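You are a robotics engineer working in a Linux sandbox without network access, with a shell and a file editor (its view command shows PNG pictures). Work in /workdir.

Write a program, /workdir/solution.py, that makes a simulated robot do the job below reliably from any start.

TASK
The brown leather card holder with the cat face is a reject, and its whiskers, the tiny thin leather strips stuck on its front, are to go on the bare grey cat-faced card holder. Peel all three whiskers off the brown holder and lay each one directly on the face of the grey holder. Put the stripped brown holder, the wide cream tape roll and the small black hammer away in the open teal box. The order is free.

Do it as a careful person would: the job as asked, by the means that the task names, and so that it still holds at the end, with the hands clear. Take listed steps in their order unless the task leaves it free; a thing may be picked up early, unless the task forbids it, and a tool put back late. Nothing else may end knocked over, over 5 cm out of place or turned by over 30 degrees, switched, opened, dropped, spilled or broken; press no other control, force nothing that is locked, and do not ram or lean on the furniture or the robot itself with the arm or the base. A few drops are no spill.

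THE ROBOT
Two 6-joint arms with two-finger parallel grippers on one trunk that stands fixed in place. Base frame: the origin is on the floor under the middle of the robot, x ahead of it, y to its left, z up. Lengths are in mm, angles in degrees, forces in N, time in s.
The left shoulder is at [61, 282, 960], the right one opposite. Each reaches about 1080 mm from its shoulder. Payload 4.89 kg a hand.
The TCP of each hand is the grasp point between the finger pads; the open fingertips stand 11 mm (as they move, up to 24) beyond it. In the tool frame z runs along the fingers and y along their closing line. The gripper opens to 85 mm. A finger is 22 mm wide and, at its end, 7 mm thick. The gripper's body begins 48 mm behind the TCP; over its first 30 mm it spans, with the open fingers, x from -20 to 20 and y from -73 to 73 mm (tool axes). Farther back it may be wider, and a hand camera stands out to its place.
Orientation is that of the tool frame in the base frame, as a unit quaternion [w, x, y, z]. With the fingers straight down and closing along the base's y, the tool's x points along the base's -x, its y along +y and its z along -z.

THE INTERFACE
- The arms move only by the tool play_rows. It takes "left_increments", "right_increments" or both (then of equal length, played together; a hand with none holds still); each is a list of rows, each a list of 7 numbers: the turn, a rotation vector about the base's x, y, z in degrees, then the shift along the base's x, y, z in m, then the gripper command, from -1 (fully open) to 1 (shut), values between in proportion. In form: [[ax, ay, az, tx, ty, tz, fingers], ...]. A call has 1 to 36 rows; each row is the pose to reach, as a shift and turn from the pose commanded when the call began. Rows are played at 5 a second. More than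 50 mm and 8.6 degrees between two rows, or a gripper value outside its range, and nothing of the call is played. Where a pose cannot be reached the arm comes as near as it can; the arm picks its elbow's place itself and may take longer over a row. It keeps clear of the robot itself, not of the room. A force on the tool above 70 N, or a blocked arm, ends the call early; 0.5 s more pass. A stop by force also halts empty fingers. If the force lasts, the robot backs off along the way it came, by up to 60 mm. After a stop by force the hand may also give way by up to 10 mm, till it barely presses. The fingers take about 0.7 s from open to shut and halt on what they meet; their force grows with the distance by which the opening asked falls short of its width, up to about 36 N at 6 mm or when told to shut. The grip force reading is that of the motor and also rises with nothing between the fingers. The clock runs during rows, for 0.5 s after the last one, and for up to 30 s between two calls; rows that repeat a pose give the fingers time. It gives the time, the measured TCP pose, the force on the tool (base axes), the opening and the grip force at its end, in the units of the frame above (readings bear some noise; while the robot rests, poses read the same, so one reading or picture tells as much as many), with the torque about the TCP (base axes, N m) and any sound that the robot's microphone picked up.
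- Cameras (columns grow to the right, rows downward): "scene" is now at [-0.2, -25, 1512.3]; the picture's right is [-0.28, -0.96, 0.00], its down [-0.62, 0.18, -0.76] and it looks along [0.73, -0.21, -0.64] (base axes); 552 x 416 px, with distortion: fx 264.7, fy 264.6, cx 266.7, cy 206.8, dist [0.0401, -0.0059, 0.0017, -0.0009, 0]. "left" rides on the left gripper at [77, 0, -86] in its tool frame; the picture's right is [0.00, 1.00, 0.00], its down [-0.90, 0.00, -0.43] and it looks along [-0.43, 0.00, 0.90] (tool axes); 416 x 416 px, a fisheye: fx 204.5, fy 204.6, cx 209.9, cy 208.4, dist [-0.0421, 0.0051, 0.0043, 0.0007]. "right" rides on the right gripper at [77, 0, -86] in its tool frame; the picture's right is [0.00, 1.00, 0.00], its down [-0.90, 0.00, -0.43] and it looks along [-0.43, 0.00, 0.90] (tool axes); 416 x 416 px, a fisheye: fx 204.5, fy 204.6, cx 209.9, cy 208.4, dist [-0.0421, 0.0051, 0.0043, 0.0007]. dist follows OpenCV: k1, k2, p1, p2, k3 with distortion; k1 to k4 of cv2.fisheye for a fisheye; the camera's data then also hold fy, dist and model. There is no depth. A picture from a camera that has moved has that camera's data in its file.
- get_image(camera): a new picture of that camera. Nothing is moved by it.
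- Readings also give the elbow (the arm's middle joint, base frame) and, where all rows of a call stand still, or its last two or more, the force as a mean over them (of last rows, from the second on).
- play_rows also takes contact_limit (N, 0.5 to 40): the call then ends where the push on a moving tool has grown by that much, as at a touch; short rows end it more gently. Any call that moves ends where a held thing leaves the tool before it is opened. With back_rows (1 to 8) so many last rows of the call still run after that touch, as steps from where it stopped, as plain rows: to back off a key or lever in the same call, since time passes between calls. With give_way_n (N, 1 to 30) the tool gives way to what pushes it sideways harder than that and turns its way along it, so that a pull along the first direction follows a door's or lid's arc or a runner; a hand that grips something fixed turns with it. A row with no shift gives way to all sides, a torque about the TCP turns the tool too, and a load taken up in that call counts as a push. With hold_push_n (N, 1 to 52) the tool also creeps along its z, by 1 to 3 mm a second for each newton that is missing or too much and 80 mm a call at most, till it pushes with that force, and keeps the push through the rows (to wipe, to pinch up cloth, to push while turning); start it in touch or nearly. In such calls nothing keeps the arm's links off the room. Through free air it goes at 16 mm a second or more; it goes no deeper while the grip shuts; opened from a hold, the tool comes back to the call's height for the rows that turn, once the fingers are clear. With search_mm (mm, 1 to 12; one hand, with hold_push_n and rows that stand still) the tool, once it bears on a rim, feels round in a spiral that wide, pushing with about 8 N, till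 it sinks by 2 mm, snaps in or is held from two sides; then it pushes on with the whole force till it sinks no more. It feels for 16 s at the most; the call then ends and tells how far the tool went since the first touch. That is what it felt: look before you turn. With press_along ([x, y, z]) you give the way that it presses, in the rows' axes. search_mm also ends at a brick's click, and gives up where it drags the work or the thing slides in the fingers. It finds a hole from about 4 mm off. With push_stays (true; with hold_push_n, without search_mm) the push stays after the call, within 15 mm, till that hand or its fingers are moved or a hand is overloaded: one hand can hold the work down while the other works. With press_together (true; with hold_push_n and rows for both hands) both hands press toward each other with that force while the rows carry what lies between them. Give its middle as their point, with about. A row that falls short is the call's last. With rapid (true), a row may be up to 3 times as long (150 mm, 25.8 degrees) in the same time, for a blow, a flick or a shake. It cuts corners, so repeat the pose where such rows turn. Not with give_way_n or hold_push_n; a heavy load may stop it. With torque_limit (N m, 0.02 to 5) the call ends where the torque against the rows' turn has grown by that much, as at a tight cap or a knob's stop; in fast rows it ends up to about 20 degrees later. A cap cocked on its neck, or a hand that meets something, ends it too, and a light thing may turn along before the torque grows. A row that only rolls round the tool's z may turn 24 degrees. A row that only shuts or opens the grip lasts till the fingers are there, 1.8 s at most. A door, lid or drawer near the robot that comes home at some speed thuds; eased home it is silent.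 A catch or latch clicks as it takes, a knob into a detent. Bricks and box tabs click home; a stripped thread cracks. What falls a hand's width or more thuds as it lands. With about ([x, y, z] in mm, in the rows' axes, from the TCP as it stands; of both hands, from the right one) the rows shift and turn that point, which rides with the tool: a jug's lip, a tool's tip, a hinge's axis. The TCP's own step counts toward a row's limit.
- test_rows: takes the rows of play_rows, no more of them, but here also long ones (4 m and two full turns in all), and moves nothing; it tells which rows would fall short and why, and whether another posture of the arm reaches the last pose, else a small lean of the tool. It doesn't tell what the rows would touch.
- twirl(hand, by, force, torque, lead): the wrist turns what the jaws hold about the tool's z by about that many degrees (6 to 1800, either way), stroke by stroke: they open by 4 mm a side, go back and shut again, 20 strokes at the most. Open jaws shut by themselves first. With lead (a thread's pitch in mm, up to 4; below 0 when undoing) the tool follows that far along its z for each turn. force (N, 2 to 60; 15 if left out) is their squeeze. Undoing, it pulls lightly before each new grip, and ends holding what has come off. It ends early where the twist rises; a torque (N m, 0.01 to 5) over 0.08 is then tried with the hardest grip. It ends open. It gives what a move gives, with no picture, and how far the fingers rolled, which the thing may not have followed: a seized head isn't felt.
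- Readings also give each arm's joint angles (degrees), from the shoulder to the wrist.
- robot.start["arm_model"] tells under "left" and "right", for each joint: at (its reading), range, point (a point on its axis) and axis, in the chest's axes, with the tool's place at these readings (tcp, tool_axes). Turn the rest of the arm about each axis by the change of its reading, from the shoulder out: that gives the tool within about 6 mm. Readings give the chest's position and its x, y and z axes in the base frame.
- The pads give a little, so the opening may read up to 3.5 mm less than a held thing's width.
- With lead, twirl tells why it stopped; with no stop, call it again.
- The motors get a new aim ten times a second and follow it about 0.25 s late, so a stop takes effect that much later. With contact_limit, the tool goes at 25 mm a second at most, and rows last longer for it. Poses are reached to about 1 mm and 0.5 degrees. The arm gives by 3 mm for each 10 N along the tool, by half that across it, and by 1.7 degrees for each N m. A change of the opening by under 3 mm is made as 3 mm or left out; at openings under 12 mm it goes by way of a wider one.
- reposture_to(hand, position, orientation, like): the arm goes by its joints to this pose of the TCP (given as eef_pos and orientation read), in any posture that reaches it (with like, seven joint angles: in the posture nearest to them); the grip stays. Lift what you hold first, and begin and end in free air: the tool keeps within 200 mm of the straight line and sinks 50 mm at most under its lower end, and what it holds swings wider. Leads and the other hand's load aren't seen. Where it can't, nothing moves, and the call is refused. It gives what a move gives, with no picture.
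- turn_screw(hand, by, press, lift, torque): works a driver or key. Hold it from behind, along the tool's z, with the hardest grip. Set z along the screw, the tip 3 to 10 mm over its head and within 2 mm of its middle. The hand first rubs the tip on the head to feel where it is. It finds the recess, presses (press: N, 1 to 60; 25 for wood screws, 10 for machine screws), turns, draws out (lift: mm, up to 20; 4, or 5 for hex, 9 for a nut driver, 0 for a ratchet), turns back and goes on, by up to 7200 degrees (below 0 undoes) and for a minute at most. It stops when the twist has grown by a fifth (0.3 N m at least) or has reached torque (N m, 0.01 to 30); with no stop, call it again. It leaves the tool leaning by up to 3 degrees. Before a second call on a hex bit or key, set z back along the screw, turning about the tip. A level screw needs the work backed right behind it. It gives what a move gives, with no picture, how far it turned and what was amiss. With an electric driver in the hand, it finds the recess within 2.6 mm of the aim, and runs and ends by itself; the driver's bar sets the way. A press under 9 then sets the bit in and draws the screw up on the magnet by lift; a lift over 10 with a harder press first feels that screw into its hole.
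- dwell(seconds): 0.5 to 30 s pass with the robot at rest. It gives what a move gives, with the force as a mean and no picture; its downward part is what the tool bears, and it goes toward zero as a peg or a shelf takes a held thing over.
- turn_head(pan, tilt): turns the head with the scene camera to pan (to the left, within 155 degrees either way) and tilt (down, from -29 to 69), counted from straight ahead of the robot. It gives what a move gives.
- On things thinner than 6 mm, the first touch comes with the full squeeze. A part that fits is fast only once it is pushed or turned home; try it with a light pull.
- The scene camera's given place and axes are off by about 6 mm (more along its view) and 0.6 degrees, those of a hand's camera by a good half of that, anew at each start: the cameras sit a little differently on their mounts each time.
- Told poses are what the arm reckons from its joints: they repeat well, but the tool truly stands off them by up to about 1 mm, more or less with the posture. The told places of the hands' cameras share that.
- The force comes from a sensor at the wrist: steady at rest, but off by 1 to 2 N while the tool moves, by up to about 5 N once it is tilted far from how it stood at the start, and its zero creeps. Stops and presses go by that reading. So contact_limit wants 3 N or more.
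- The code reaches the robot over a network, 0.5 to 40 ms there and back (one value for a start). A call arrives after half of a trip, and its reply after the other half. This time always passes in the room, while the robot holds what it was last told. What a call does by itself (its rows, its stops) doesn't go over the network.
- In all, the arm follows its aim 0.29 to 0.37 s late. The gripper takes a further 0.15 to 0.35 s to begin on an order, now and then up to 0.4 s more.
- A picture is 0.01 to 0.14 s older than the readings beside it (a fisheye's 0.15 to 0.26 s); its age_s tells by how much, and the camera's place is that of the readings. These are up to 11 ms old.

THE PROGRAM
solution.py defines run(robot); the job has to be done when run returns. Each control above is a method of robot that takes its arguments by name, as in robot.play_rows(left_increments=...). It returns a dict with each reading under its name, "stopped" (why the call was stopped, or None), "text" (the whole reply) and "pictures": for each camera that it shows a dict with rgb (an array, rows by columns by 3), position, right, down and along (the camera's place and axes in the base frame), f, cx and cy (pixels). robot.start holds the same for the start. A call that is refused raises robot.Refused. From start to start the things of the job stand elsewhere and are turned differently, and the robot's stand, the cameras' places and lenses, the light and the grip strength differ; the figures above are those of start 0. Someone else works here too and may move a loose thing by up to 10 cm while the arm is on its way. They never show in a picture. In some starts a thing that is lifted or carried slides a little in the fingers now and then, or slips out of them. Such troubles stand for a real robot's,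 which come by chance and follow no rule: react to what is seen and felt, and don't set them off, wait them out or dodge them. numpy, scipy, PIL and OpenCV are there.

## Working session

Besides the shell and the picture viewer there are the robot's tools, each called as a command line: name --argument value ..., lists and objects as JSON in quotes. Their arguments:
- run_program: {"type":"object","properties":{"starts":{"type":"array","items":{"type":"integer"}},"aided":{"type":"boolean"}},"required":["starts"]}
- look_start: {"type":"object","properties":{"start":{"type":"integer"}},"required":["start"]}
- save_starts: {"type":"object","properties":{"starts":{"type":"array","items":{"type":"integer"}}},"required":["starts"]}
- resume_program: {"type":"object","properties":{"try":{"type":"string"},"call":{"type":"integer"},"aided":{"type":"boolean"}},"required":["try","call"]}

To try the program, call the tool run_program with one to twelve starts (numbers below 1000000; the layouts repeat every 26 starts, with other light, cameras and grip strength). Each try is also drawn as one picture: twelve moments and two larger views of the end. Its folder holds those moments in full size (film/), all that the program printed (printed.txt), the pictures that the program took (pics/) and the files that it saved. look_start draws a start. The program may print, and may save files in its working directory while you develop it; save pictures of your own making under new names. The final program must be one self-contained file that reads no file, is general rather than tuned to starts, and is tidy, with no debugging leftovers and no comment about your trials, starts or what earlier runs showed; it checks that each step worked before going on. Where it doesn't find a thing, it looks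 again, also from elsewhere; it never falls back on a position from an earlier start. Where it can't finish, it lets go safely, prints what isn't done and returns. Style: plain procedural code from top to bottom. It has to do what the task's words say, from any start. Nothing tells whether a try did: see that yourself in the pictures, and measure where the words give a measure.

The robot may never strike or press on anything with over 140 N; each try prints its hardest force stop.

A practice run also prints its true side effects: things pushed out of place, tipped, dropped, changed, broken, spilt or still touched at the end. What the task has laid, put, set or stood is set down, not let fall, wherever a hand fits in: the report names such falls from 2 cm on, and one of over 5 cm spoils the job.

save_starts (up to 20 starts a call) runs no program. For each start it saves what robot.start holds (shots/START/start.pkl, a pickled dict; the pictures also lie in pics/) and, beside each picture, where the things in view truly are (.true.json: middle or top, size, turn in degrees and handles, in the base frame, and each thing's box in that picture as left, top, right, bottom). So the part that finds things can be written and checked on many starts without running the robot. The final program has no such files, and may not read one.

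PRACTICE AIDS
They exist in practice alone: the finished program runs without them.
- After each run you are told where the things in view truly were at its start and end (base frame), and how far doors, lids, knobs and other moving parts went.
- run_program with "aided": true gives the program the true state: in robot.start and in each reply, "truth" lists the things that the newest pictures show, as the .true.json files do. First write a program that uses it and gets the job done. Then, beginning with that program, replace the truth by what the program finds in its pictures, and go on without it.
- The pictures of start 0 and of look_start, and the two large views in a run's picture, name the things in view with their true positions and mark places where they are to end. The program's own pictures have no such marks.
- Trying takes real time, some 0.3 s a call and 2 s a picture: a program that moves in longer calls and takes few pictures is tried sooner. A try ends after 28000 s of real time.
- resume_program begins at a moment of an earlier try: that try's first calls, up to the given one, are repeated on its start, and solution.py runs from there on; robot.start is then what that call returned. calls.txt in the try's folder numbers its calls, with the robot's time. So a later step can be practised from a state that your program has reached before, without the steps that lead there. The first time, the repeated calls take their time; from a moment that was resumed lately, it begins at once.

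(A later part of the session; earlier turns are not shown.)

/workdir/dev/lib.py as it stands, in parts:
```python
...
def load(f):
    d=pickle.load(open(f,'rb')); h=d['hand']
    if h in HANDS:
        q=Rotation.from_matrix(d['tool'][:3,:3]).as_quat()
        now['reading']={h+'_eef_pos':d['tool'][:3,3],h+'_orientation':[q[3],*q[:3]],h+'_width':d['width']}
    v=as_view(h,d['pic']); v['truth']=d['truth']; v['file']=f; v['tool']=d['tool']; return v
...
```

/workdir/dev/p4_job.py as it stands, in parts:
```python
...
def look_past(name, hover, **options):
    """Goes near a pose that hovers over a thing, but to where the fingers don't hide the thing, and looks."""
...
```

```bash
cd /workdir; cat dev/show.py; grep -n "TROUBLE" runs/014_start11/log.txt | cut -c1-160; python3 dev/show.py 014_start11 40 140 'whi' | cut -c1-260
```

```text
import sys,re
f=sys.argv[1]; a=float(sys.argv[2]) if len(sys.argv)>2 else 0; b=float(sys.argv[3]) if len(sys.argv)>3 else 1e9
keep=sys.argv[4] if len(sys.argv)>4 else ''
for l in open(f'/workdir/runs/{f}/log.txt'):
    try: t=float(l[:6])
    except: print(l.rstrip()); continue
    if not a<=t<=b: continue
    l=l.rstrip()
    if 'LOOK' in l:
        h,tr=l.split(' [',1)
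        tr=eval('['+tr); l=h.replace('-look_at','').replace('move_whiskers-','')+' '+' '.join('%s(%d %d %d y%d%s)'%(n[:2]+n[6:7],*c,y or 0,' t%d'%tl if tl else '') for n,c,y,tl in tr if re.search(keep,n) and keep)
    elif ' play ' in l:
        if 'travel' in l and 'stopped' not in l and 'T' not in keep: continue
        l=re.sub(r'play (r|l)\w+ \S*?(\w+/\w+) ',r'\1 \2 ',l).replace("{'contact_limit': 3.0}",'CL').replace(', ',' ').replace('stopped in row','STOP').replace('(right hand): ','').replace('(left hand): ','')
    print(l[:230])
115: 141.7 TROUBLE stopped in row 7 (right hand): the held thing left the tool; the commanded pose is now the measured one
145: 188.1 TROUBLE the whisker is not between the fingers
175: 230.6 TROUBLE the whisker is not between the fingers
205: 279.8 TROUBLE the whisker is not between the fingers
302: 411.6 TROUBLE a whisker is nowhere to be seen
365: 493.7 TROUBLE a whisker is nowhere to be seen
384: 522.1 TROUBLE stopped in row 6 (right hand): the held thing left the tool; the commanded pose is now the measured one
588: 776.8 TROUBLE the box is not where it was
603: 804.0 TROUBLE the hammer is not between the fingers
623: 830.6 TROUBLE the box is not where it was
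641: 862.8 TROUBLE the box is not where it was
659: 895.1 TROUBLE the box is not where it was
677: 926.7 TROUBLE the box is not where it was
695: 958.6 TROUBLE the box is not where it was
  40.7 LOOK 08_-whiskers_on_brown-locate-follow brw(628 98 756 y-67) brw(615 84 756 y157)
  40.7   spot brown holder (644.1 79.0 750.0 y-45) 0.92
  46.9 LOOK 09_whiskers_on_brown brw(628 98 756 y-67) brw(615 84 756 y157)
  46.9   still brown holder (644.1 79.0 750.0 y-45) (644.8 79.0 750.0 y-45) 0.84 True
  51.2 LOOK 10_whiskers_on_brown brw(628 98 756 y-67) brw(615 84 756 y157)
  51.2   still brown holder (644.8 79.0 750.0 y-45) (644.4 79.7 750.0 y-46) 0.83 True
  56.2 LOOK 11_whiskers_on_brown brw(628 98 756 y-67) brw(615 84 756 y157)
  56.2   still brown holder (644.4 79.7 750.0 y-46) (644.0 78.6 750.0 y-45) 0.79 True
  56.2   calibrate True [ 1.9 -3.9  6.9] [-0.29  0.24 -0.25]
  56.2   strips ['(27.4 -17.9 4.5 y49)', '(-25.2 -17.9 4.5 y-158)', '(-21.4 0.9 4.5 y157)']
  66.0 LOOK 12_take_whisker-look_past brw(628 98 756 y-67) brw(615 84 756 y157)
  66.0   still brown holder (644.0 78.6 750.0 y-45) (644.5 78.1 750.0 y-45) 0.95 True
  69.5 r take_whisker/touch 11 CL [606.7 87.1 778.6] goal [605.9 87.0 771.0] tilt 0 F [-0.2 -0.3 1.0] T [0.01 -0.01 0.0] w 14.1 STOP 8 the force on the tool changed
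  71.2 r take_whisker/press 5 {'hold_push_n': 3.5} [606.7 87.2 778.5] goal [606.7 87.1 778.6] tilt 0 F [0.0 -0.3 2.7] T [-0.02 0.04 0.01] w 14.1
  73.4 r take_whisker/set_fingers 6  [605.6 87.0 778.1] goal [606.7 87.2 778.5] tilt 0 F [0.3 -0.6 3.2] T [-0.01 0.01 0.0] w 8.4
  75.0 r take_whisker/press 5 {'hold_push_n': 3.5} [605.6 87.1 778.1] goal [606.7 87.2 778.5] tilt 0 F [0.1 -0.4 3.1] T [-0.02 0.0 -0.01] w 8.4
  77.2 r take_whisker/set_fingers 6  [606.5 87.4 778.1] goal [605.6 87.1 778.1] tilt 0 F [-1.1 -0.9 5.0] T [0.0 0.02 -0.01] w 3.4
  79.1 r move_whiskers/take_whisker 6  [606.1 87.3 786.3] goal [605.6 87.1 788.1] tilt 0 F [0.1 -0.1 -0.6] T [0.03 0.02 0.0] w 3.0
  81.4 LOOK 13_lay_whisker-look_past brw(727 -34 791 y140 t3)
  81.4   still grey holder (755.2 -48.3 750.0 y-59) (755.7 -49.1 750.0 y-59) 0.94 True
  84.7 r lay_whisker/touch 8 CL [720.8 -29.4 778.7] goal [720.9 -29.3 775.0] tilt 0 F [-0.3 0.1 1.1] T [-0.05 0.03 0.0] w 3.0 STOP 7 the force on the tool changed
  85.5 r move_whiskers/lay_whisker 1  [721.0 -29.2 779.9] goal [720.8 -29.4 779.5] tilt 0 F [0.2 -0.1 0.0] T [-0.01 0.04 0.0] w 3.0
  87.5 r release/set_fingers 6  [721.1 -29.2 779.9] goal [720.8 -29.4 779.5] tilt 0 F [0.3 0.1 0.2] T [-0.02 0.04 0.01] w 12.9
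  88.9 r move_whiskers/lay_whisker 4  [721.2 -29.5 791.6] goal [720.8 -29.4 791.5] tilt 0 F [0.2 0.0 -0.3] T [-0.01 0.04 0.0] w 12.9
  92.3 LOOK 14_s-whiskers_on_grey-locate-follow brw(728 -35 756 y141)
  92.3   spot grey holder (755.2 -48.8 750.0 y-59) 0.95
  92.3   strips ['(-28.4 -18.2 4.5 y-161)']
  95.5 LOOK 15_take_whisker-look_past brw(627 100 756 y-60) brw(728 -35 756 y141)
  95.5   still brown holder (644.5 78.1 750.0 y-45) (645.1 82.7 750.0 y-39) 0.93 True
  99.3 r take_whisker/touch 11 CL [646.7 49.7 778.0] goal [646.4 50.1 771.0] tilt 0 F [0.3 -0.1 0.8] T [0.0 0.04 0.01] w 14.1 STOP 8 the force on the tool changed
 100.9 r take_whisker/press 5 {'hold_push_n': 3.5} [646.7 49.7 777.9] goal [646.7 49.7 778.0] tilt 0 F [0.0 -0.4 3.0] T [0.01 0.03 0.01] w 14.1
 103.2 r take_whisker/set_fingers 6  [646.8 49.8 777.8] goal [646.7 49.7 777.9] tilt 0 F [0.1 0.1 3.0] T [-0.04 0.02 0.01] w 8.4
 104.8 r take_whisker/press 5 {'hold_push_n': 3.5} [646.8 49.8 777.8] goal [646.7 49.7 777.9] tilt 0 F [-0.2 -0.1 3.0] T [-0.02 0.0 0.01] w 8.4
 107.0 r take_whisker/set_fingers 6  [646.8 50.1 778.2] goal [646.8 49.8 777.8] tilt 0 F [-0.2 0.2 3.5] T [0.04 -0.01 0.04] w 2.3
 108.8 r move_whiskers/take_whisker 6  [647.1 50.2 786.7] goal [646.8 49.8 787.8] tilt 0 F [0.3 -0.1 -0.4] T [0.01 0.03 0.0] w 2.3
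 112.2 LOOK 16_lay_whisker-look_past brw(728 -35 756 y141)
 112.2   still grey holder (755.2 -48.8 750.0 y-59) (755.3 -49.0 750.0 y-59) 0.95 True
 115.7 r lay_whisker/touch 8 CL [757.5 -67.2 779.2] goal [757.3 -67.7 775.0] tilt 0 F [0.1 -0.1 1.5] T [-0.01 0.07 0.01] w 2.3 STOP 7 the force on the tool changed
 116.6 r move_whiskers/lay_whisker 1  [757.6 -67.1 779.9] goal [757.5 -67.2 780.0] tilt 0 F [0.5 -0.2 0.2] T [0.03 0.05 0.0] w 2.3
 118.6 r release/set_fingers 6  [757.6 -67.2 779.8] goal [757.5 -67.2 780.0] tilt 0 F [0.2 -0.3 0.1] T [0.03 0.03 0.0] w 12.9
 120.0 r move_whiskers/lay_whisker 4  [757.7 -67.3 791.4] goal [757.5 -67.2 792.0] tilt 0 F [0.0 -0.2 -0.3] T [0.02 -0.01 -0.01] w 12.9
 123.6 LOOK 17_s-whiskers_on_grey-locate-follow brw(630 101 756 y-64) brw(728 -35 756 y141)
 123.6   spot grey holder (755.2 -48.8 750.0 y-59) 0.95
 123.6   strips ['(-27.8 -17.7 4.5 y-161)', '(26.3 -9.5 4.5 y169)']
 126.5 LOOK 18_take_whisker-look_past brw(630 101 756 y-64) brw(728 -35 756 y141)
 126.5   still brown holder (645.1 82.7 750.0 y-39) (647.1 81.7 750.0 y-42) 0.93 True
 130.1 r take_whisker/touch 11 CL [634.0 92.0 778.6] goal [633.8 92.0 771.0] tilt 0 F [-0.2 -0.4 1.3] T [0.04 0.03 0.01] w 14.4 STOP 9 the force on the tool changed
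 131.8 r take_whisker/press 5 {'hold_push_n': 3.5} [633.9 92.0 778.5] goal [634.0 92.0 778.6] tilt 0 F [0.0 -0.5 2.7] T [0.07 -0.02 0.02] w 14.4
 134.0 r take_whisker/set_fingers 6  [633.4 92.0 778.1] goal [633.9 92.0 778.5] tilt 0 F [0.5 -0.7 3.8] T [0.0 -0.01 0.01] w 7.6
 135.6 r take_whisker/press 5 {'hold_push_n': 3.5} [633.4 92.0 778.1] goal [633.9 92.0 778.5] tilt 0 F [0.1 -0.3 2.7] T [0.01 0.03 0.0] w 7.6
 137.8 r take_whisker/set_fingers 6  [633.3 91.9 778.0] goal [633.4 92.0 778.1] tilt 0 F [-0.3 -0.8 4.3] T [0.05 0.07 -0.01] w 3.4
 139.7 r move_whiskers/take_whisker 6  [633.9 91.9 786.4] goal [633.4 92.0 788.1] tilt 0 F [0.2 -0.2 -0.1] T [0.02 0.02 0.0] w 3.0
```

View /workdir/runs/014_start11/film.png

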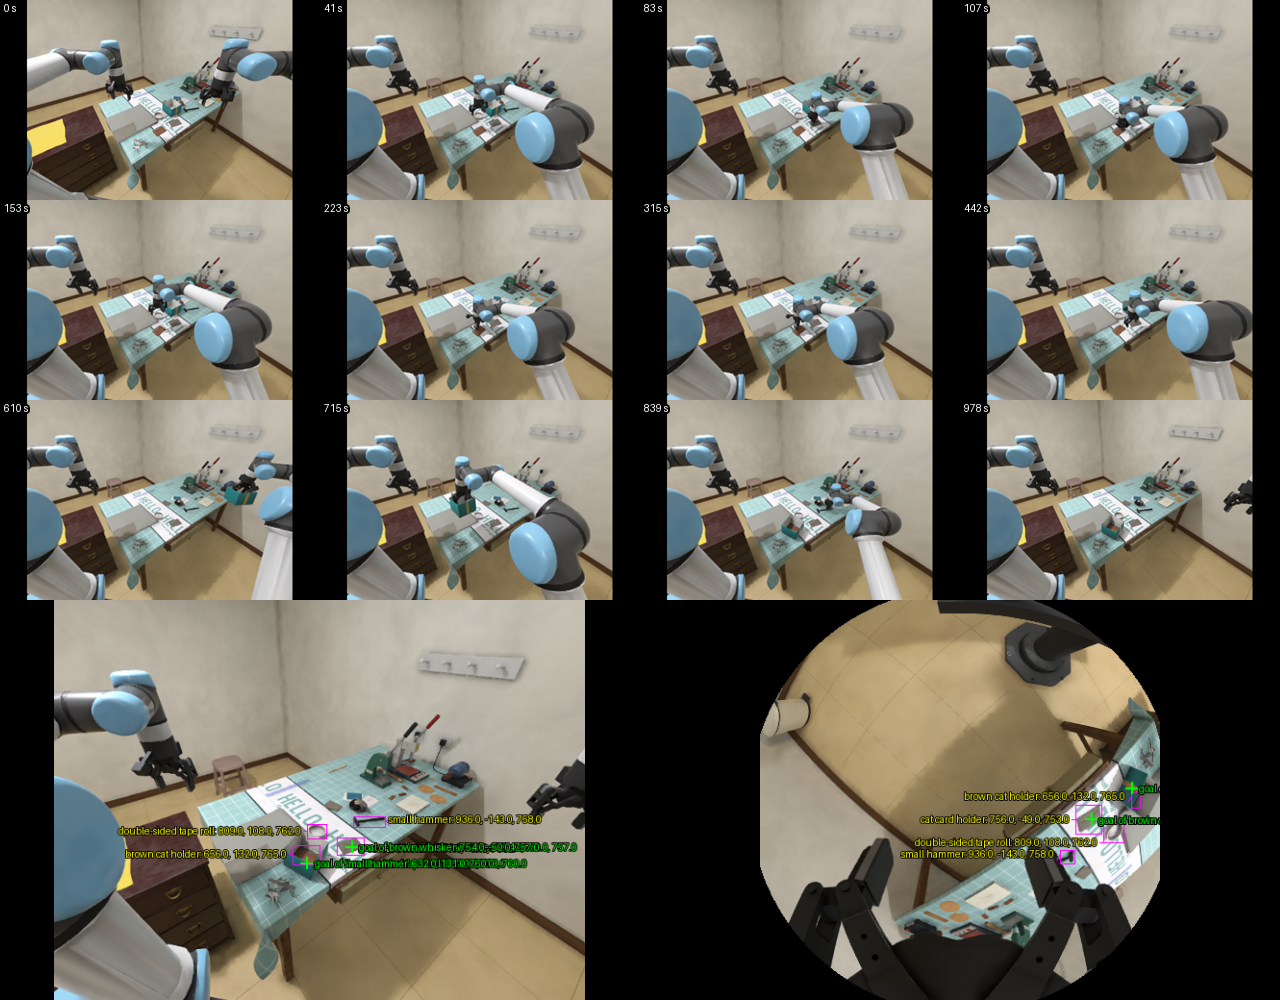

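```bash
cd /workdir; python3 dev/show.py 014_start11 139 200 'whi' | cut -c1-200; echo ......; python3 dev/show.py 014_start11 495 545 'brown c|gift|T' | cut -c1-250
```

```text
 139.7 r move_whiskers/take_whisker 6  [633.9 91.9 786.4] goal [633.4 92.0 788.1] tilt 0 F [0.2 -0.2 -0.1] T [0.02 0.02 0.0] w 3.0
 141.7 r look_past/travel 14  [661.7 54.9 805.4] goal [700.0 4.2 810.2] tilt 0 F [0.1 -0.3 0.2] T [0.04 0.01 0.01] w 0.0 STOP 7 the held thing left the tool;
 141.7 TROUBLE stopped in row 7 (right hand): the held thing left the tool; the commanded pose is now the measured one
 143.9 r release/set_fingers 6  [661.7 54.9 805.5] goal [661.7 54.9 805.4] tilt 0 F [-0.1 0.0 0.3] T [-0.01 -0.01 0.0] w 10.6
 145.5 r recover/recover 5  [661.5 54.7 920.1] goal [661.7 54.9 920.0] tilt 0 F [0.4 -0.1 -0.4] T [0.02 0.06 -0.01] w 10.6
 148.8 LOOK 19_s-whiskers_on_grey-locate-follow brw(648 83 756 y-76) brw(728 -35 756 y141)
 148.8   spot grey holder (755.3 -48.4 750.0 y-59) 0.93
 148.8   strips ['(-27.8 -17.8 4.5 y-161)', '(26.5 -9.0 4.5 y169)']
 152.6 LOOK 20_-whiskers_on_brown-locate-follow brw(648 83 756 y-76) brw(728 -35 756 y141)
 152.6   spot brown holder (646.8 83.4 750.0 y-36) 0.92
 157.0 LOOK 21_whiskers_on_brown brw(648 83 756 y-76)
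 157.0   still brown holder (646.8 83.4 750.0 y-36) (647.3 83.3 750.0 y-37) 0.90 True
 161.9 LOOK 22_whiskers_on_brown brw(648 83 756 y-76) brw(728 -35 756 y141)
 161.9   still brown holder (647.3 83.3 750.0 y-37) (646.3 83.1 750.0 y-37) 0.79 True
 166.9 LOOK 23_whiskers_on_brown brw(648 83 756 y-76)
 166.9   still brown holder (646.3 83.1 750.0 y-37) (646.4 82.9 750.0 y-36) 0.90 True
 166.9   calibrate True [ 1.8 -4.1  6.2] [-0.34  0.24 -0.31]
 166.9   strips ['(0.9 1.3 4.5 y140)']
 177.2 LOOK 24_take_whisker-look_past brw(648 83 756 y-76) brw(728 -35 756 y141)
 177.2   still brown holder (646.4 82.9 750.0 y-36) (647.0 83.3 750.0 y-37) 0.94 True
 180.4 r take_whisker/touch 11 CL [645.5 96.1 780.5] goal [645.7 96.6 771.0] tilt 0 F [0.0 0.0 0.7] T [0.01 0.0 0.0] w 14.4 STOP 7 the force on the tool changed
 182.0 r take_whisker/press 5 {'hold_push_n': 3.5} [645.6 96.2 780.1] goal [645.5 96.1 780.5] tilt 0 F [-0.5 -0.6 3.8] T [0.04 0.02 0.0] w 14.1
 184.2 r take_whisker/set_fingers 6  [646.0 96.3 780.2] goal [645.6 96.2 780.1] tilt 0 F [1.1 -0.1 3.0] T [0.06 0.01 -0.01] w 8.4
 185.9 r take_whisker/press 5 {'hold_push_n': 3.5} [645.7 96.3 780.2] goal [645.6 96.2 780.1] tilt 0 F [0.5 -0.1 2.9] T [0.04 0.01 -0.01] w 8.4
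 188.1 r take_whisker/set_fingers 6  [645.7 96.6 780.0] goal [645.7 96.3 780.2] tilt 0 F [0.8 -0.2 2.3] T [0.05 0.04 0.0] w 0.0
 188.1 TROUBLE the whisker is not between the fingers
 190.3 r release/set_fingers 6  [645.4 96.7 780.3] goal [645.7 96.3 780.2] tilt 0 F [-0.5 -0.9 3.4] T [0.1 0.07 0.02] w 10.6
 192.2 r recover/recover 6  [645.2 96.2 919.1] goal [645.7 96.3 920.0] tilt 0 F [0.3 -0.3 0.3] T [0.03 0.05 0.0] w 10.6
 194.7 LOOK 25_s-whiskers_on_grey-locate-follow brw(650 83 756 y-98) brw(728 -35 756 y141)
 194.7   spot grey holder (755.2 -48.8 750.0 y-59) 0.94
 194.7   strips ['(-27.9 -17.9 4.5 y-161)', '(26.1 -9.2 4.5 y169)']
 198.3 LOOK 26_-whiskers_on_brown-locate-follow brw(650 83 756 y-98) brw(728 -35 756 y141)
 198.3   spot brown holder (646.0 83.7 750.0 y-37) 0.94
......
 495.7 r recover/recover 4  [633.7 -214.8 920.2] goal [634.1 -214.8 920.0] tilt 0 F [0.2 -0.7 -0.3] T [0.11 0.03 -0.03] w 85.1
 498.1 r look_at/travel 9  [720.1 -84.9 814.2] goal [720.0 -85.2 814.0] tilt 0 F [0.3 -0.6 -0.1] T [0.08 0.03 0.0] w 85.1
 498.1 LOOK 81_s-whiskers_on_grey-locate-follow brc(653 85 753 y-38) gio(909 -11 798 y-45)
 498.1   spot grey holder (756.0 -49.3 750.0 y-59) 0.94
 498.1   strips ['(-27.9 -18.1 4.5 y-160)', '(26.2 -9.6 4.5 y169)']
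 501.7 r look_at/travel 10  [638.2 57.7 924.4] goal [638.4 57.7 924.0] tilt 0 F [0.0 -1.0 -0.3] T [0.12 0.0 -0.01] w 85.1
 501.7 LOOK 82_put_away-locate-follow brc(653 85 753 y-38)
 501.7   spot brown holder (653.2 84.8 750.0 y-37) 0.92
 507.2 r take/travel 21  [627.2 83.4 921.8] goal [626.8 83.0 921.7] tilt 14 F [0.3 -0.5 0.0] T [0.06 0.04 -0.01] w 69.9
 511.9 r take/travel 20  [618.6 101.7 832.3] goal [618.5 101.1 832.1] tilt 24 F [0.1 0.0 0.3] T [0.02 0.02 -0.02] w 69.9
 511.9 LOOK 83_put_away-take brc(653 85 753 y-38)
 511.9   still brown holder (653.2 84.8 750.0 y-37) (653.3 84.1 750.0 y-37) 0.94 True
 513.2 r put_away/take 3  [618.3 100.6 780.4] goal [618.6 100.5 780.1] tilt 24 F [0.1 0.1 -0.3] T [-0.03 -0.01 -0.01] w 69.9
 515.5 r take/touch 9 CL [618.9 100.8 769.9] goal [618.6 100.5 764.1] tilt 24 F [-0.1 -0.2 1.1] T [0.03 0.01 -0.03] w 69.9 STOP 9 the force on the tool changed
 516.3 r put_away/take 1  [618.7 100.9 772.0] goal [618.9 100.8 772.0] tilt 24 F [0.4 0.1 -0.3] T [-0.04 0.04 -0.04] w 69.9
 518.5 r take/set_fingers 6  [618.7 101.4 772.7] goal [618.9 100.8 772.0] tilt 24 F [0.5 -0.1 2.9] T [0.02 0.12 -0.05] w 58.9
 520.3 r put_away/take 6  [618.5 100.7 796.6] goal [618.9 100.8 797.0] tilt 24 F [0.5 0.1 -0.3] T [-0.02 0.05 -0.06] w 58.9
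 522.1 r look_past/travel 22  [618.3 100.8 927.4] goal [910.9 -6.8 944.7] tilt 18 F [0.7 0.6 0.1] T [-0.09 0.1 -0.09] w 7.6 STOP 6 the held thing left the tool;
 522.1 TROUBLE stopped in row 6 (right hand): the held thing left the tool; the commanded pose is now the measured one
 526.3 r recover/touch 18 CL [618.2 100.8 873.6] goal [618.4 100.7 873.8] tilt 24 F [0.4 0.1 0.6] T [0.0 0.08 -0.03] w 0.0
 530.6 r recover/touch 18 CL [618.4 100.9 820.7] goal [618.5 100.6 820.2] tilt 24 F [0.3 0.2 0.4] T [-0.01 0.07 -0.04] w 0.0
 534.3 r recover/touch 17 CL [617.9 100.9 780.1] goal [618.6 100.5 770.1] tilt 24 F [0.3 0.2 1.0] T [-0.02 0.01 -0.02] w 0.0 STOP 16 the force on the tool change
 536.5 r release/set_fingers 6  [617.7 100.9 780.4] goal [617.9 100.9 780.1] tilt 24 F [0.1 -0.2 1.4] T [0.01 0.06 -0.04] w 10.6
 538.3 r recover/recover 6  [618.3 100.2 920.0] goal [617.9 100.9 920.0] tilt 24 F [0.6 0.1 -0.2] T [0.0 0.06 -0.06] w 10.6
 540.2 r look_at/travel 6  [632.1 105.9 924.0] goal [631.2 106.2 924.0] tilt 0 F [0.2 -0.6 -0.3] T [0.07 0.03 -0.01] w 84.7
 540.2 LOOK 84_put_away-follow brc(653 85 753 y-37)
 540.2   spot brown holder (652.7 84.5 750.0 y-37) 0.94
 543.5 r take/travel 9  [618.4 100.0 832.2] goal [617.8 100.5 832.1] tilt 24 F [0.3 0.1 0.3] T [-0.01 0.05 -0.04] w 69.9
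 543.5 LOOK 85_put_away-take brc(653 85 753 y-37)
 543.5   still brown holder (652.7 84.5 750.0 y-37) (652.4 84.5 750.0 y-36) 0.95 True
 544.8 r put_away/take 3  [617.8 99.7 780.0] goal [617.4 100.3 780.1] tilt 24 F [0.4 0.2 -0.1] T [-0.04 0.04 -0.05] w 69.9
```

```bash
cd /workdir; grep -n "TROUBLE" runs/014_start12/log.txt | cut -c1-100;  cat dev/slips.py; python3 dev/slips.py '014*'; cat dev/mont.py; cat dev/lib.py
```

```text
68:  79.9 TROUBLE stopped in row 7 (right hand): the held thing left the tool; the commanded pose is
204: 269.6 TROUBLE stopped in row 13 (right hand): the held thing left the tool; the commanded pose 
import sys,re,glob
for run in sys.argv[1:]:
  for d in sorted(glob.glob('/workdir/runs/'+run)):
    L=open(d+'/log.txt').read().splitlines(); picks=[]
    for i,l in enumerate(L):
        if 'set_fingers' in l and ('take/' in l or 'take_whisker/' in l):
            t0=float(l[:6]); z=eval(re.search(r'\[[^\]]*\]',l).group(0))[2]; w=re.search(r' w (\S+)',l).group(1); dur=t0-float(L[i-1][:6])
            s='%s@%.0f z%.1f w%s d%.1f'%('W' if 'whisker' in l else 'B',t0,z,w,dur)
            for m in L[i+1:]:
                if 'release/' in m or 'TROUBLE' in m: break
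                if ' play ' in m and ('left the tool' in m or ' w 0.0' in m): s+=' **SLIP +%.1fs %s %s**'%(float(m[:6])-t0,m.split()[3].split('/')[-2:],re.findall(r'heard[^\]]*',m)); break
            picks.append(s)
    print(d[14:],' | '.join(picks[:9]))
014_start0 W@74 z777.9 w3.6 d2.5 | W@83 z777.9 w3.6 d6.8 | W@110 z777.9 w7.1 d2.1 | W@114 z778.0 w2.4 d2.3 | W@142 z777.9 w8.0 d2.3 | W@146 z777.8 w3.6 d2.4 | B@188 z772.9 w58.8 d2.5 | B@229 z781.2 w6.8 d2.3 | B@276 z778.9 w12.1 d2.5
014_start11 W@73 z778.1 w8.4 d2.2 | W@77 z778.1 w3.4 d2.2 | W@103 z777.8 w8.4 d2.3 | W@107 z778.2 w2.3 d2.2 | W@134 z778.1 w7.6 d2.2 **SLIP +7.7s ['look_past', 'travel'] []** | W@138 z778.0 w3.4 d2.2 **SLIP +3.9s ['look_past', 'travel'] []** | W@184 z780.2 w8.4 d2.2 **SLIP +3.9s ['take_whisker', 'set_fingers'] []** | W@188 z780.0 w0.0 d2.2 | W@227 z779.3 w8.0 d2.3 **SLIP +3.9s ['take_whisker', 'set_fingers'] []**
014_start12 W@72 z778.2 w7.4 d2.3 **SLIP +7.4s ['look_past', 'travel'] []** | W@76 z778.2 w3.5 d2.2 **SLIP +3.6s ['look_past', 'travel'] []** | W@119 z778.0 w9.0 d2.2 | W@123 z777.9 w2.3 d2.2 | W@150 z778.3 w9.4 d2.2 | W@154 z778.4 w3.1 d2.3 | W@188 z774.2 w7.4 d2.2 | W@192 z774.1 w3.1 d2.3 | B@226 z773.0 w58.9 d2.2
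014_start5 W@72 z778.2 w7.9 d2.3 | W@76 z778.2 w3.6 d2.4 | W@102 z778.2 w7.9 d2.2 | W@106 z778.2 w2.4 d2.2 | W@132 z778.2 w8.4 d2.2 | W@136 z778.1 w3.6 d2.3 | B@177 z773.0 w58.8 d2.2 | B@214 z781.0 w6.7 d2.2 | B@261 z777.5 w15.1 d2.5
014_start7 W@74 z778.3 w7.9 d2.3 | W@78 z778.3 w3.1 d2.2 | W@106 z778.2 w7.6 d2.5 | W@110 z778.1 w2.4 d2.2 | W@137 z778.3 w8.4 d2.2 | W@141 z778.3 w3.6 d2.3 | B@176 z772.8 w58.8 d2.4 | B@220 z780.0 w6.8 d2.2 | B@286 z779.3 w12.8 d2.5
014_start9 W@76 z778.3 w6.5 d2.3 | W@80 z778.3 w3.6 d2.5 | W@107 z778.3 w7.2 d2.3 | W@111 z778.7 w2.4 d2.3 | W@138 z778.5 w7.6 d2.3 | W@142 z778.5 w3.6 d2.2 | B@183 z773.2 w58.8 d2.3 | B@229 z781.0 w6.8 d2.3 | B@276 z778.4 w12.0 d2.5
import sys,pickle,cv2,numpy as np
def mont(files,out='v.png',sc=2,cols=2,crop=None):
    ims=[]
    for f in files:
        im=pickle.load(open(f,'rb'))['pic']['rgb'][:,:,::-1] if f.endswith('pkl') else cv2.imread(f)
        if crop: im=im[crop[1]:crop[3],crop[0]:crop[2]]
        im=cv2.resize(np.ascontiguousarray(im),None,fx=sc,fy=sc,interpolation=cv2.INTER_CUBIC)
        cv2.putText(im,f.split('/')[-1],(5,20),0,0.6,(0,0,255),2)
        ims.append(im)
    H=max(i.shape[0] for i in ims);W=max(i.shape[1] for i in ims)
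    ims=[cv2.copyMakeBorder(i,0,H-i.shape[0],0,W-i.shape[1],0) for i in ims]
    while len(ims)%cols: ims.append(ims[0]*0)
    cv2.imwrite(out,cv2.vconcat([cv2.hconcat(ims[i:i+cols]) for i in range(0,len(ims),cols)]))
if __name__=='__main__':
    a=sys.argv
    mont(a[4:],a[1],float(a[2]),int(a[3]))
import glob,pickle,time,json,os,sys
for f in sorted(glob.glob('/workdir/dev/p[1234]*.py')): exec(open(f).read())
now['mount']={}
NAMES={'brown':'brown cat holder','grey':'cat card holder','tape':'double-sided tape roll','hammer':'small hammer','box':'gift box'}
def load(f):
    d=pickle.load(open(f,'rb')); h=d['hand']
    if h in HANDS:
        q=Rotation.from_matrix(d['tool'][:3,:3]).as_quat()
        now['reading']={h+'_eef_pos':d['tool'][:3,3],h+'_orientation':[q[3],*q[:3]],h+'_width':d['width']}
    v=as_view(h,d['pic']); v['truth']=d['truth']; v['file']=f; v['tool']=d['tool']; return v
def truth(v,k):
    for t in v['truth'] or []:
        if t['name']==NAMES[k]: return on_bench(*t.get('centre',t.get('top'))[:2],t['yaw'])
def bgr(im,gain=1): return np.ascontiguousarray(np.clip(im*gain,0,255).astype(np.uint8)[...,::-1])
def tile(ims,cols,out='v.png',sc=1):
    ims=[cv2.resize(i if i.ndim==3 else cv2.cvtColor(i,cv2.COLOR_GRAY2BGR),None,fx=sc,fy=sc,interpolation=cv2.INTER_CUBIC) for i in ims]
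    H=max(i.shape[0] for i in ims);W=max(i.shape[1] for i in ims)
    ims=[cv2.copyMakeBorder(i,0,H-i.shape[0],0,W-i.shape[1],0) for i in ims]
    while len(ims)%cols: ims.append(ims[0]*0)
    cv2.imwrite(out,cv2.vconcat([cv2.hconcat(ims[i:i+cols]) for i in range(0,len(ims),cols)]))
np.set_printoptions(precision=2,suppress=True,linewidth=160)
def start_views(s):
    d=pickle.load(open(f'/workdir/shots/{s}/start.pkl','rb')); now['reading']=d
    T={}
    for c in ['scene','left','right']:
        for t in json.load(open(f'/workdir/shots/{s}/pics/000_{c}.true.json'))['things']:
            for k,n in NAMES.items():
                if t['name']==n: T[k]=on_bench(*t.get('centre',t.get('top'))[:2],t['yaw'])
    return [as_view(c,d['pictures'][c]) for c in ('scene','left','right')],T
FULL={'brown':'brown holder','grey':'grey holder','tape':'tape roll','hammer':'hammer','box':'box'}
def err(p,T,name):
    sym=SHAPES[name][1]
    return apart(p,T), 0 if sym==1 else (yaw_of(p)-yaw_of(T)+sym/2)%sym-sym/2
```

```bash
cd /workdir; python3 dev/show.py 014_start11 544 580 'brown c|gift|T' | cut -c1-250; echo; python3 dev/show.py 014_start11 198 300 'whi' | grep -v "still\|calibr\|spot\|press" | cut -c1-170
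```

```text
 544.8 r put_away/take 3  [617.8 99.7 780.0] goal [617.4 100.3 780.1] tilt 24 F [0.4 0.2 -0.1] T [-0.04 0.04 -0.05] w 69.9
 547.0 r take/touch 9 CL [617.7 100.1 770.2] goal [617.4 100.3 764.1] tilt 24 F [0.5 0.1 0.8] T [0.0 0.08 -0.05] w 69.9 STOP 8 the force on the tool changed
 547.8 r put_away/take 1  [617.9 100.2 772.3] goal [617.7 100.1 772.3] tilt 24 F [0.8 0.0 0.3] T [0.01 0.12 -0.07] w 69.9
 550.3 r take/set_fingers 6  [618.0 99.8 773.1] goal [617.7 100.1 772.3] tilt 24 F [0.6 1.0 2.8] T [-0.02 0.11 -0.05] w 58.9
 552.1 r put_away/take 6  [617.7 99.4 797.5] goal [617.7 100.1 797.3] tilt 24 F [0.6 0.0 -0.3] T [-0.01 0.08 -0.06] w 58.9
 555.1 r look_past/travel 12  [730.3 59.1 944.5] goal [730.1 59.1 944.7] tilt 18 F [0.6 0.0 -0.5] T [-0.01 0.06 -0.04] w 58.9
 558.0 r look_past/travel 11  [910.8 -7.3 944.7] goal [910.9 -6.8 944.7] tilt 18 F [0.8 0.3 -0.8] T [-0.03 0.08 -0.01] w 58.9
 558.0 LOOK 86_put_away-lower_into_box-look_past brc(906 -23 905 y-135 t42) gio(909 -11 798 y-45)
 558.0   spot box (909.4 -10.5 750.0 y45) 0.64
 558.0   still box (908.8 -11.8 750.0 y45) (909.4 -10.6 750.0 y45) 0.64 True
 559.3 r put_away/lower_into_box 2  [911.4 -6.0 944.7] goal [911.5 -5.6 944.7] tilt 18 F [1.0 0.0 -0.9] T [-0.01 0.11 0.0] w 58.9
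 563.2 r put_away/lower_into_box 16 CL [911.6 -6.2 881.9] goal [911.5 -5.6 882.0] tilt 18 F [1.0 0.4 -0.4] T [-0.06 0.11 -0.01] w 58.9
 567.0 r put_away/lower_into_box 16 CL [911.9 -6.0 820.5] goal [911.5 -5.6 819.7] tilt 18 F [1.7 0.7 1.8] T [-0.09 0.11 0.03] w 58.9
 573.6 r release/set_fingers 6  [911.9 -6.3 819.5] goal [911.5 -5.6 819.7] tilt 18 F [1.0 0.3 -0.6] T [-0.07 0.1 0.0] w 61.9
 576.1 r put_away/lower_into_box 9  [912.3 -6.1 943.8] goal [911.5 -5.6 944.7] tilt 18 F [0.9 0.0 -1.6] T [0.02 0.08 -0.01] w 61.9
 577.8 r look_at/travel 5  [863.2 -56.7 985.1] goal [862.9 -57.0 985.5] tilt 20 F [1.1 0.4 -1.6] T [-0.04 0.12 -0.02] w 61.9
 577.8 LOOK 87_put_away-locate-follow brc(863 -66 923 y-136 t2) gio(854 -66 964 y-46 t2)
 577.8   spot box (1008.8 -10.4 750.0 y43) 0.32
 577.8   spot box (1014.5 -310.8 750.0 y65) 0.00

 198.3 LOOK 26_-whiskers_on_brown-locate-follow brw(650 83 756 y-98) brw(728 -35 756 y141)
 200.8 LOOK 27_whiskers_on_brown brw(650 83 756 y-98)
 205.7 LOOK 28_whiskers_on_brown brw(650 83 756 y-98)
 210.6 LOOK 29_whiskers_on_brown brw(650 83 756 y-98) brw(728 -35 756 y141)
 210.6   strips ['(6.0 -0.8 4.5 y116)']
 219.3 LOOK 30_take_whisker-look_past brw(650 83 756 y-98) brw(728 -35 756 y141)
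 222.8 r take_whisker/touch 11 CL [652.7 93.7 779.8] goal [652.5 93.5 771.0] tilt 0 F [0.0 -0.3 1.2] T [0.03 0.0 0.01] w 13.7 STOP 7 the force on the tool changed
 226.7 r take_whisker/set_fingers 6  [652.6 94.0 779.3] goal [652.8 93.7 779.6] tilt 0 F [-0.7 -0.1 4.4] T [0.08 0.1 0.01] w 8.0
 230.6 r take_whisker/set_fingers 6  [652.6 94.0 779.3] goal [652.6 93.8 779.4] tilt 0 F [0.1 -0.1 5.0] T [0.08 0.1 -0.01] w 0.0
 230.6 TROUBLE the whisker is not between the fingers
 233.0 r release/set_fingers 6  [652.6 93.9 779.5] goal [652.6 93.8 779.4] tilt 0 F [0.8 -0.1 0.0] T [0.01 0.09 0.0] w 10.6
 234.8 r recover/recover 6  [652.7 93.8 919.2] goal [652.6 93.8 920.0] tilt 0 F [0.4 -0.2 0.1] T [0.01 0.04 0.0] w 10.6
 237.7 LOOK 31_s-whiskers_on_grey-locate-follow brw(651 83 757 y-103 t7) brw(728 -35 756 y141)
 237.7   strips ['(-27.8 -18.3 4.5 y-161)', '(26.4 -9.5 4.5 y169)']
 241.4 LOOK 32_-whiskers_on_brown-locate-follow brw(651 83 757 y-103 t7)
 244.4 LOOK 33_whiskers_on_brown brw(651 83 757 y-103 t7)
 249.3 LOOK 34_whiskers_on_brown brw(651 83 757 y-103 t7) brw(728 -35 756 y141)
 254.3 LOOK 35_whiskers_on_brown brw(651 83 757 y-103 t7)
 254.3   strips ['(-1.4 4.2 4.5 y125)']
 264.4 LOOK 36_take_whisker-look_past brw(651 83 757 y-103 t7) brw(728 -35 756 y141)
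 267.7 r take_whisker/touch 11 CL [651.7 100.3 779.2] goal [651.9 100.4 771.0] tilt 0 F [0.3 -0.5 0.9] T [0.06 0.08 0.0] w 14.1 STOP 7 the force on the tool changed
 271.5 r take_whisker/set_fingers 6  [651.7 100.6 779.1] goal [651.7 100.3 779.0] tilt 0 F [-0.4 -0.5 4.9] T [0.09 0.11 0.02] w 9.5
 279.8 r take_whisker/set_fingers 6  [652.0 100.9 780.0] goal [651.8 100.6 779.1] tilt 0 F [0.7 -0.7 4.6] T [0.09 0.07 0.0] w 0.0
 279.8 TROUBLE the whisker is not between the fingers
 282.5 r release/set_fingers 6  [652.0 100.9 780.2] goal [651.8 100.6 779.1] tilt 0 F [0.4 -0.4 0.0] T [0.05 0.05 -0.01] w 10.6
 284.3 r recover/recover 6  [651.2 100.4 918.7] goal [651.8 100.6 920.0] tilt 0 F [0.6 -0.3 -0.2] T [0.02 0.07 -0.01] w 10.6
 287.0 LOOK 37_s-whiskers_on_grey-locate-follow brw(652 83 757 y-100 t16) brw(728 -35 756 y141)
 287.0   strips ['(-28.3 -18.0 4.5 y-161)', '(26.2 -9.3 4.5 y169)']
 290.5 LOOK 38_-whiskers_on_brown-locate-follow brw(652 83 757 y-100 t16) brw(728 -35 756 y141)
 293.0 LOOK 39_whiskers_on_brown brw(652 83 757 y-100 t16)
 298.0 LOOK 40_whiskers_on_brown brw(652 83 757 y-100 t16)
```

```bash
cd /workdir; python3 dev/mont.py v.png 2.2 2 runs/014_start11/24_*.pkl runs/014_start11/21_*.pkl; ls runs/014_start11/film | head -30
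```

```text
00_0s.png
01_41s.png
02_83s.png
03_107s.png
04_153s.png
05_223s.png
06_315s.png
07_442s.png
08_610s.png
09_715s.png
10_839s.png
11_978s.png
```

View /workdir/v.png

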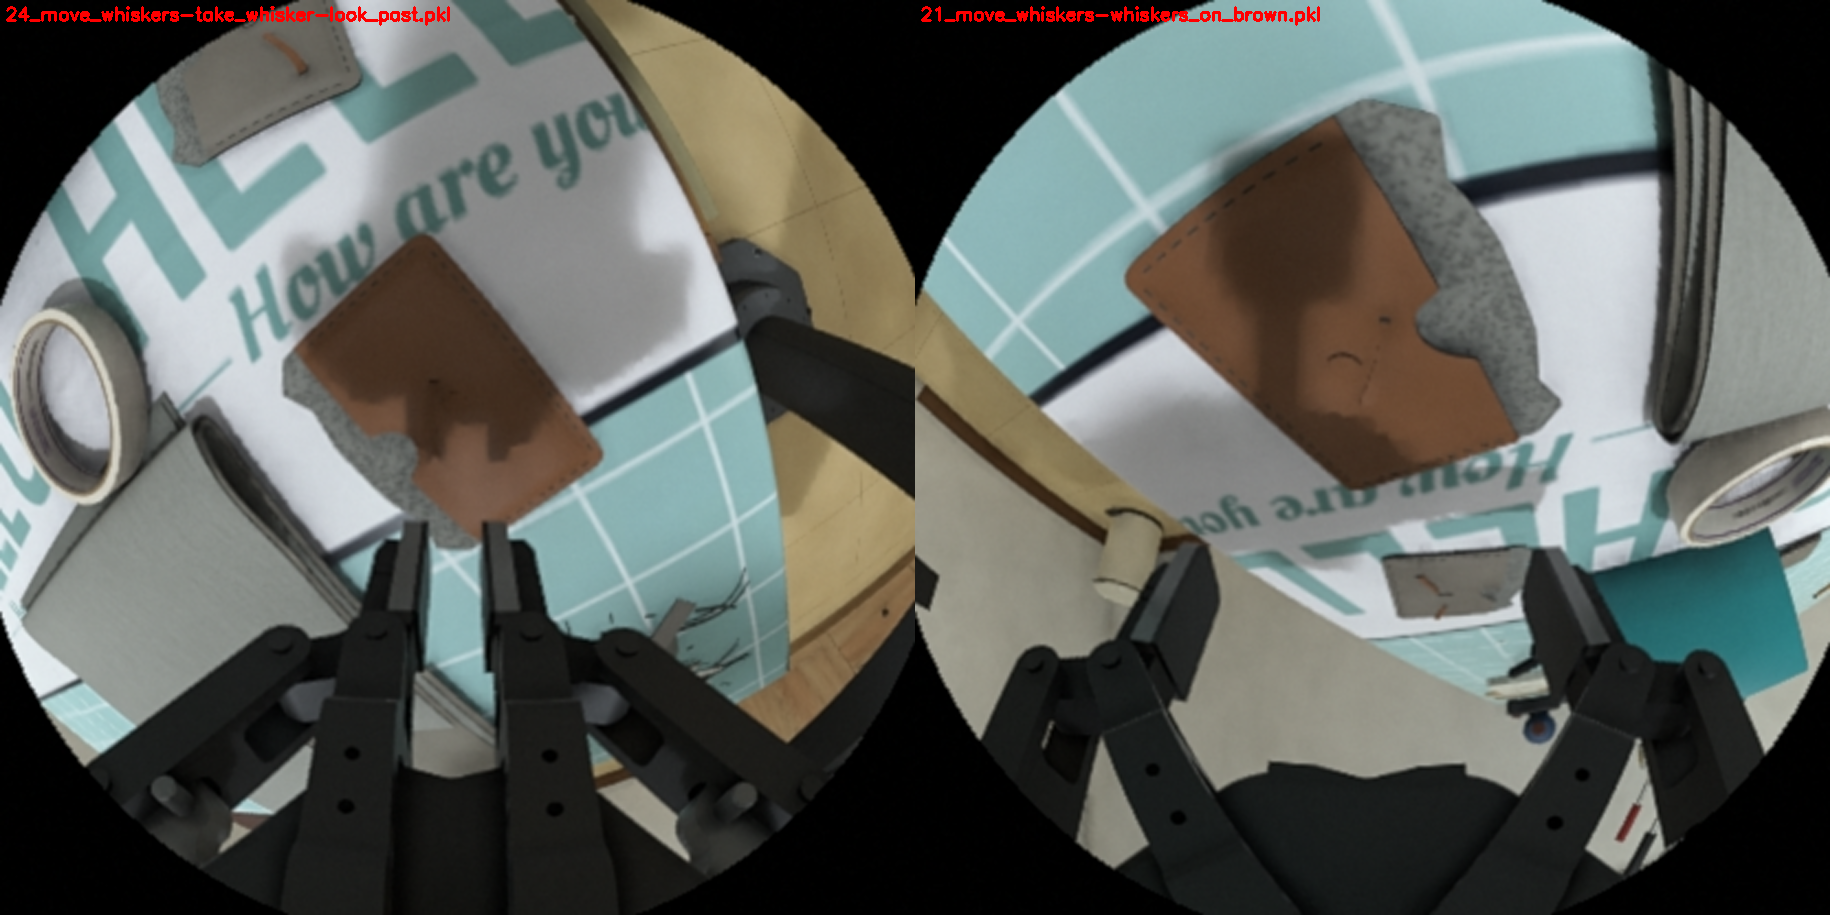

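```bash
cd /workdir; python3 - <<'EOF'
import glob,re
for d in sorted(glob.glob('runs/01[24]_*')):
    try: L=open(d+'/log.txt').read().splitlines()
    except: continue
    out=[]
    for i,l in enumerate(L):
        if 'lower_into_box/release' in l:
            p=L[i-1]; a=re.findall(r'\[[^\]]*\]',p); pos=eval(a[0]); goal=eval(a[1])
            nxt=eval(re.findall(r'\[[^\]]*\]',L[i+1])[1])
            out.append('w%s>%s over %.1f %s'%(re.search(r' w (\S+)',p).group(1),re.search(r' w (\S+)',l).group(1),nxt[2]-115-pos[2],re.search(r'tilt \d+',p).group(0)))
    print(d[5:],' | '.join(out))
EOF
python3 dev/show.py 014_start12 70 100 'whi' | grep -v "still\|calibr\|spot\|press" | cut -c1-170;  python3 dev/show.py 014_start12 160 200 'whi' | grep -v "still\|calibr\|spot\|press" | cut -c1-170
python3 - <<'EOF'
import pickle
d=pickle.load(open('/workdir/runs/014_start11/24_move_whiskers-take_whisker-look_past.pkl','rb'))
for t in d['truth']:
    if 'whisk' in t['name'] or 'holder' in t['name']: print(t)
EOF
```

```text
012_start1 
012_start10 w58.9>70.8 over 9.1 tilt 10 | w6.4>16.1 over 1.3 tilt 12 | w12.0>27.6 over -15.5 tilt 10
012_start11 w58.9>69.9 over 3.0 tilt 18 | w6.8>16.0 over 2.8 tilt 18
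012_start12 w58.9>69.8 over 9.6 tilt 10 | w6.6>16.0 over -1.9 tilt 12 | w12.1>27.7 over -18.6 tilt 10
012_start13 w58.8>70.8 over 0.8 tilt 10 | w6.7>16.1 over 2.9 tilt 12
012_start14 w58.8>70.8 over -0.1 tilt 2 | w6.5>16.1 over -1.0 tilt 12 | w12.0>28.3 over -15.7 tilt 10
012_start2 
012_start4 w58.9>70.8 over 9.9 tilt 2 | w6.4>16.1 over 1.7 tilt 12 | w12.4>27.6 over -18.6 tilt 10
012_start5 w6.7>16.1 over 6.9 tilt 18
012_start6 w58.8>69.9 over 2.2 tilt 10 | w6.7>16.0 over 2.0 tilt 12 | w15.1>27.9 over -6.1 tilt 20
012_start7 
012_start9 w6.5>16.1 over 5.3 tilt 12 | w12.0>28.3 over -6.8 tilt 5
014_start0 w58.8>70.7 over 0.3 tilt 14 | w6.5>16.0 over 9.0 tilt 18 | w12.1>27.5 over -25.3 tilt 10
014_start11 w58.9>61.9 over 9.2 tilt 18
014_start12 w58.9>69.8 over 0.9 tilt 10 | w6.6>16.0 over 0.2 tilt 12 | w12.1>27.7 over -16.3 tilt 10
014_start5 w58.8>70.1 over 1.3 tilt 18 | w6.7>16.1 over 4.3 tilt 18 | w15.1>28.3 over -24.4 tilt 30
014_start7 w58.8>70.8 over -1.0 tilt 2 | w6.8>16.1 over -1.0 tilt 12 | w12.4>27.6 over -15.5 tilt 9
014_start9 w58.8>70.3 over -0.1 tilt 2 | w6.5>16.1 over -0.6 tilt 12 | w12.0>28.3 over -10.9 tilt 5
  72.5 r take_whisker/set_fingers 6  [535.8 158.5 778.2] goal [535.5 158.0 777.9] tilt 0 F [-0.7 0.4 4.1] T [0.01 -0.09 0.03] w 7.4
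  76.3 r take_whisker/set_fingers 6  [535.8 158.1 778.2] goal [535.8 158.0 778.2] tilt 0 F [-0.6 0.0 2.4] T [-0.03 -0.07 0.01] w 3.5
  78.1 r move_whiskers/take_whisker 6  [535.3 157.5 786.7] goal [535.8 158.0 788.2] tilt 0 F [-0.3 -0.1 -0.6] T [0.02 -0.05 -0.01] w 3.1
  79.9 r look_past/travel 8  [648.2 42.1 812.9] goal [650.0 41.4 815.0] tilt 0 F [-0.1 -0.3 -0.8] T [0.03 -0.03 0.0] w 0.0 STOP 7 the held thing left the tool;
  79.9 TROUBLE stopped in row 7 (right hand): the held thing left the tool; the commanded pose is now the measured one
  82.3 r release/set_fingers 6  [648.0 42.4 812.8] goal [648.2 42.1 812.9] tilt 1 F [-0.4 0.3 -0.4] T [-0.04 -0.06 0.01] w 10.9
  84.0 r recover/recover 5  [648.1 42.6 920.5] goal [648.2 42.1 920.0] tilt 1 F [-0.4 0.2 -0.6] T [-0.03 -0.06 0.0] w 10.9
  85.8 LOOK 13_s-whiskers_on_grey-locate-follow brw(599 96 754 y144 t16)
  85.8   strips []
  89.0 LOOK 14_-whiskers_on_brown-locate-follow brw(555 171 756 y-58) brw(599 96 754 y144 t16)
  91.6 LOOK 15_whiskers_on_brown brw(555 171 756 y-58) brw(599 96 754 y144 t16)
  96.6 LOOK 16_whiskers_on_brown brw(555 171 756 y-58) brw(599 96 754 y144 t16)
 162.0 r lay_whisker/touch 8 CL [677.4 36.6 779.2] goal [678.0 37.6 775.0] tilt 0 F [-0.8 -0.1 0.9] T [0.03 -0.07 0.01] w 3.1 STOP 6 the force on the tool changed
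 162.8 r move_whiskers/lay_whisker 1  [677.3 36.8 780.3] goal [677.4 36.6 780.0] tilt 0 F [-0.4 0.5 0.0] T [-0.05 -0.07 0.0] w 3.1
 165.1 r release/set_fingers 6  [677.3 36.8 780.4] goal [677.4 36.6 780.0] tilt 0 F [-0.5 0.2 0.1] T [-0.01 -0.07 0.01] w 12.9
 166.5 r move_whiskers/lay_whisker 4  [677.3 36.7 791.9] goal [677.4 36.6 792.0] tilt 0 F [-0.2 0.8 -0.5] T [-0.09 -0.04 -0.02] w 12.9
 170.0 LOOK 23_s-whiskers_on_grey-locate-follow brw(673 43 756 y-57) brw(598 95 753 y144 t15)
 170.0   strips ['(-26.1 -20.4 4.5 y177)', '(-23.6 1.0 4.5 y-178)']
 174.0 LOOK 24_dropped_whiskers brw(673 43 756 y-57) brw(598 95 753 y144 t15)
 174.0   strips ['(655.9 30.0 0.0 y117)', '(676.0 39.6 0.0 y122)', '(597.1 94.6 0.0 y148)']
 178.9 LOOK 25_dropped_whiskers brw(673 43 756 y-57) brw(598 95 753 y144 t15)
 178.9   strips ['(597.7 94.4 0.0 y148)']
 183.8 r take_whisker/touch 11 CL [606.5 89.6 774.2] goal [606.2 89.2 766.5] tilt 0 F [-0.7 -0.1 0.7] T [0.0 -0.12 0.01] w 13.7 STOP 9 the force on the tool changed
 187.7 r take_whisker/set_fingers 6  [606.9 90.1 774.2] goal [606.6 89.7 774.2] tilt 0 F [-0.2 0.6 4.1] T [0.03 -0.08 0.02] w 7.4
 191.6 r take_whisker/set_fingers 6  [606.3 89.7 774.1] goal [606.4 89.8 774.2] tilt 0 F [-0.7 0.1 4.7] T [-0.02 -0.08 0.02] w 3.1
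 193.4 r move_whiskers/take_whisker 6  [606.5 89.8 782.2] goal [606.4 89.8 784.2] tilt 0 F [-0.8 0.0 -0.4] T [0.01 -0.12 -0.01] w 3.1
 195.6 LOOK 26_lay_whisker-look_past brw(673 43 756 y-57) brw(692 -5 793 y120 t20)
 198.7 r lay_whisker/touch 8 CL [695.5 -13.3 778.7] goal [696.0 -13.3 775.0] tilt 0 F [-0.6 -0.1 0.6] T [0.03 -0.1 0.01] w 3.1 STOP 6 the force on the tool changed
 199.5 r move_whiskers/lay_whisker 1  [695.4 -13.4 779.9] goal [695.5 -13.3 779.5] tilt 0 F [-0.3 0.0 -0.2] T [0.02 -0.05 0.02] w 3.1
{'name': 'cat card holder', 'centre': [756.0, -49.0, 753.0], 'size': [102.0, 75.0, 7.0], 'yaw': -59.0, 'tilt': 0, 'foot_top_z': [750.0, 757.0]}
{'name': 'brown whisker', 'centre': [648.0, 83.0, 756.0], 'size': [26.0, 5.0, 3.0], 'yaw': -76.0, 'tilt': 0, 'foot_top_z': [754.0, 757.0]}
{'name': 'brown whisker', 'centre': [728.0, -35.0, 756.0], 'size': [26.0, 5.0, 3.0], 'yaw': 141.0, 'tilt': 0, 'foot_top_z': [754.0, 757.0]}
{'name': 'brown cat holder', 'centre': [647.0, 83.0, 753.0], 'size': [102.0, 75.0, 7.0], 'yaw': -37.0, 'tilt': 0, 'foot_top_z': [750.0, 757.0]}
```

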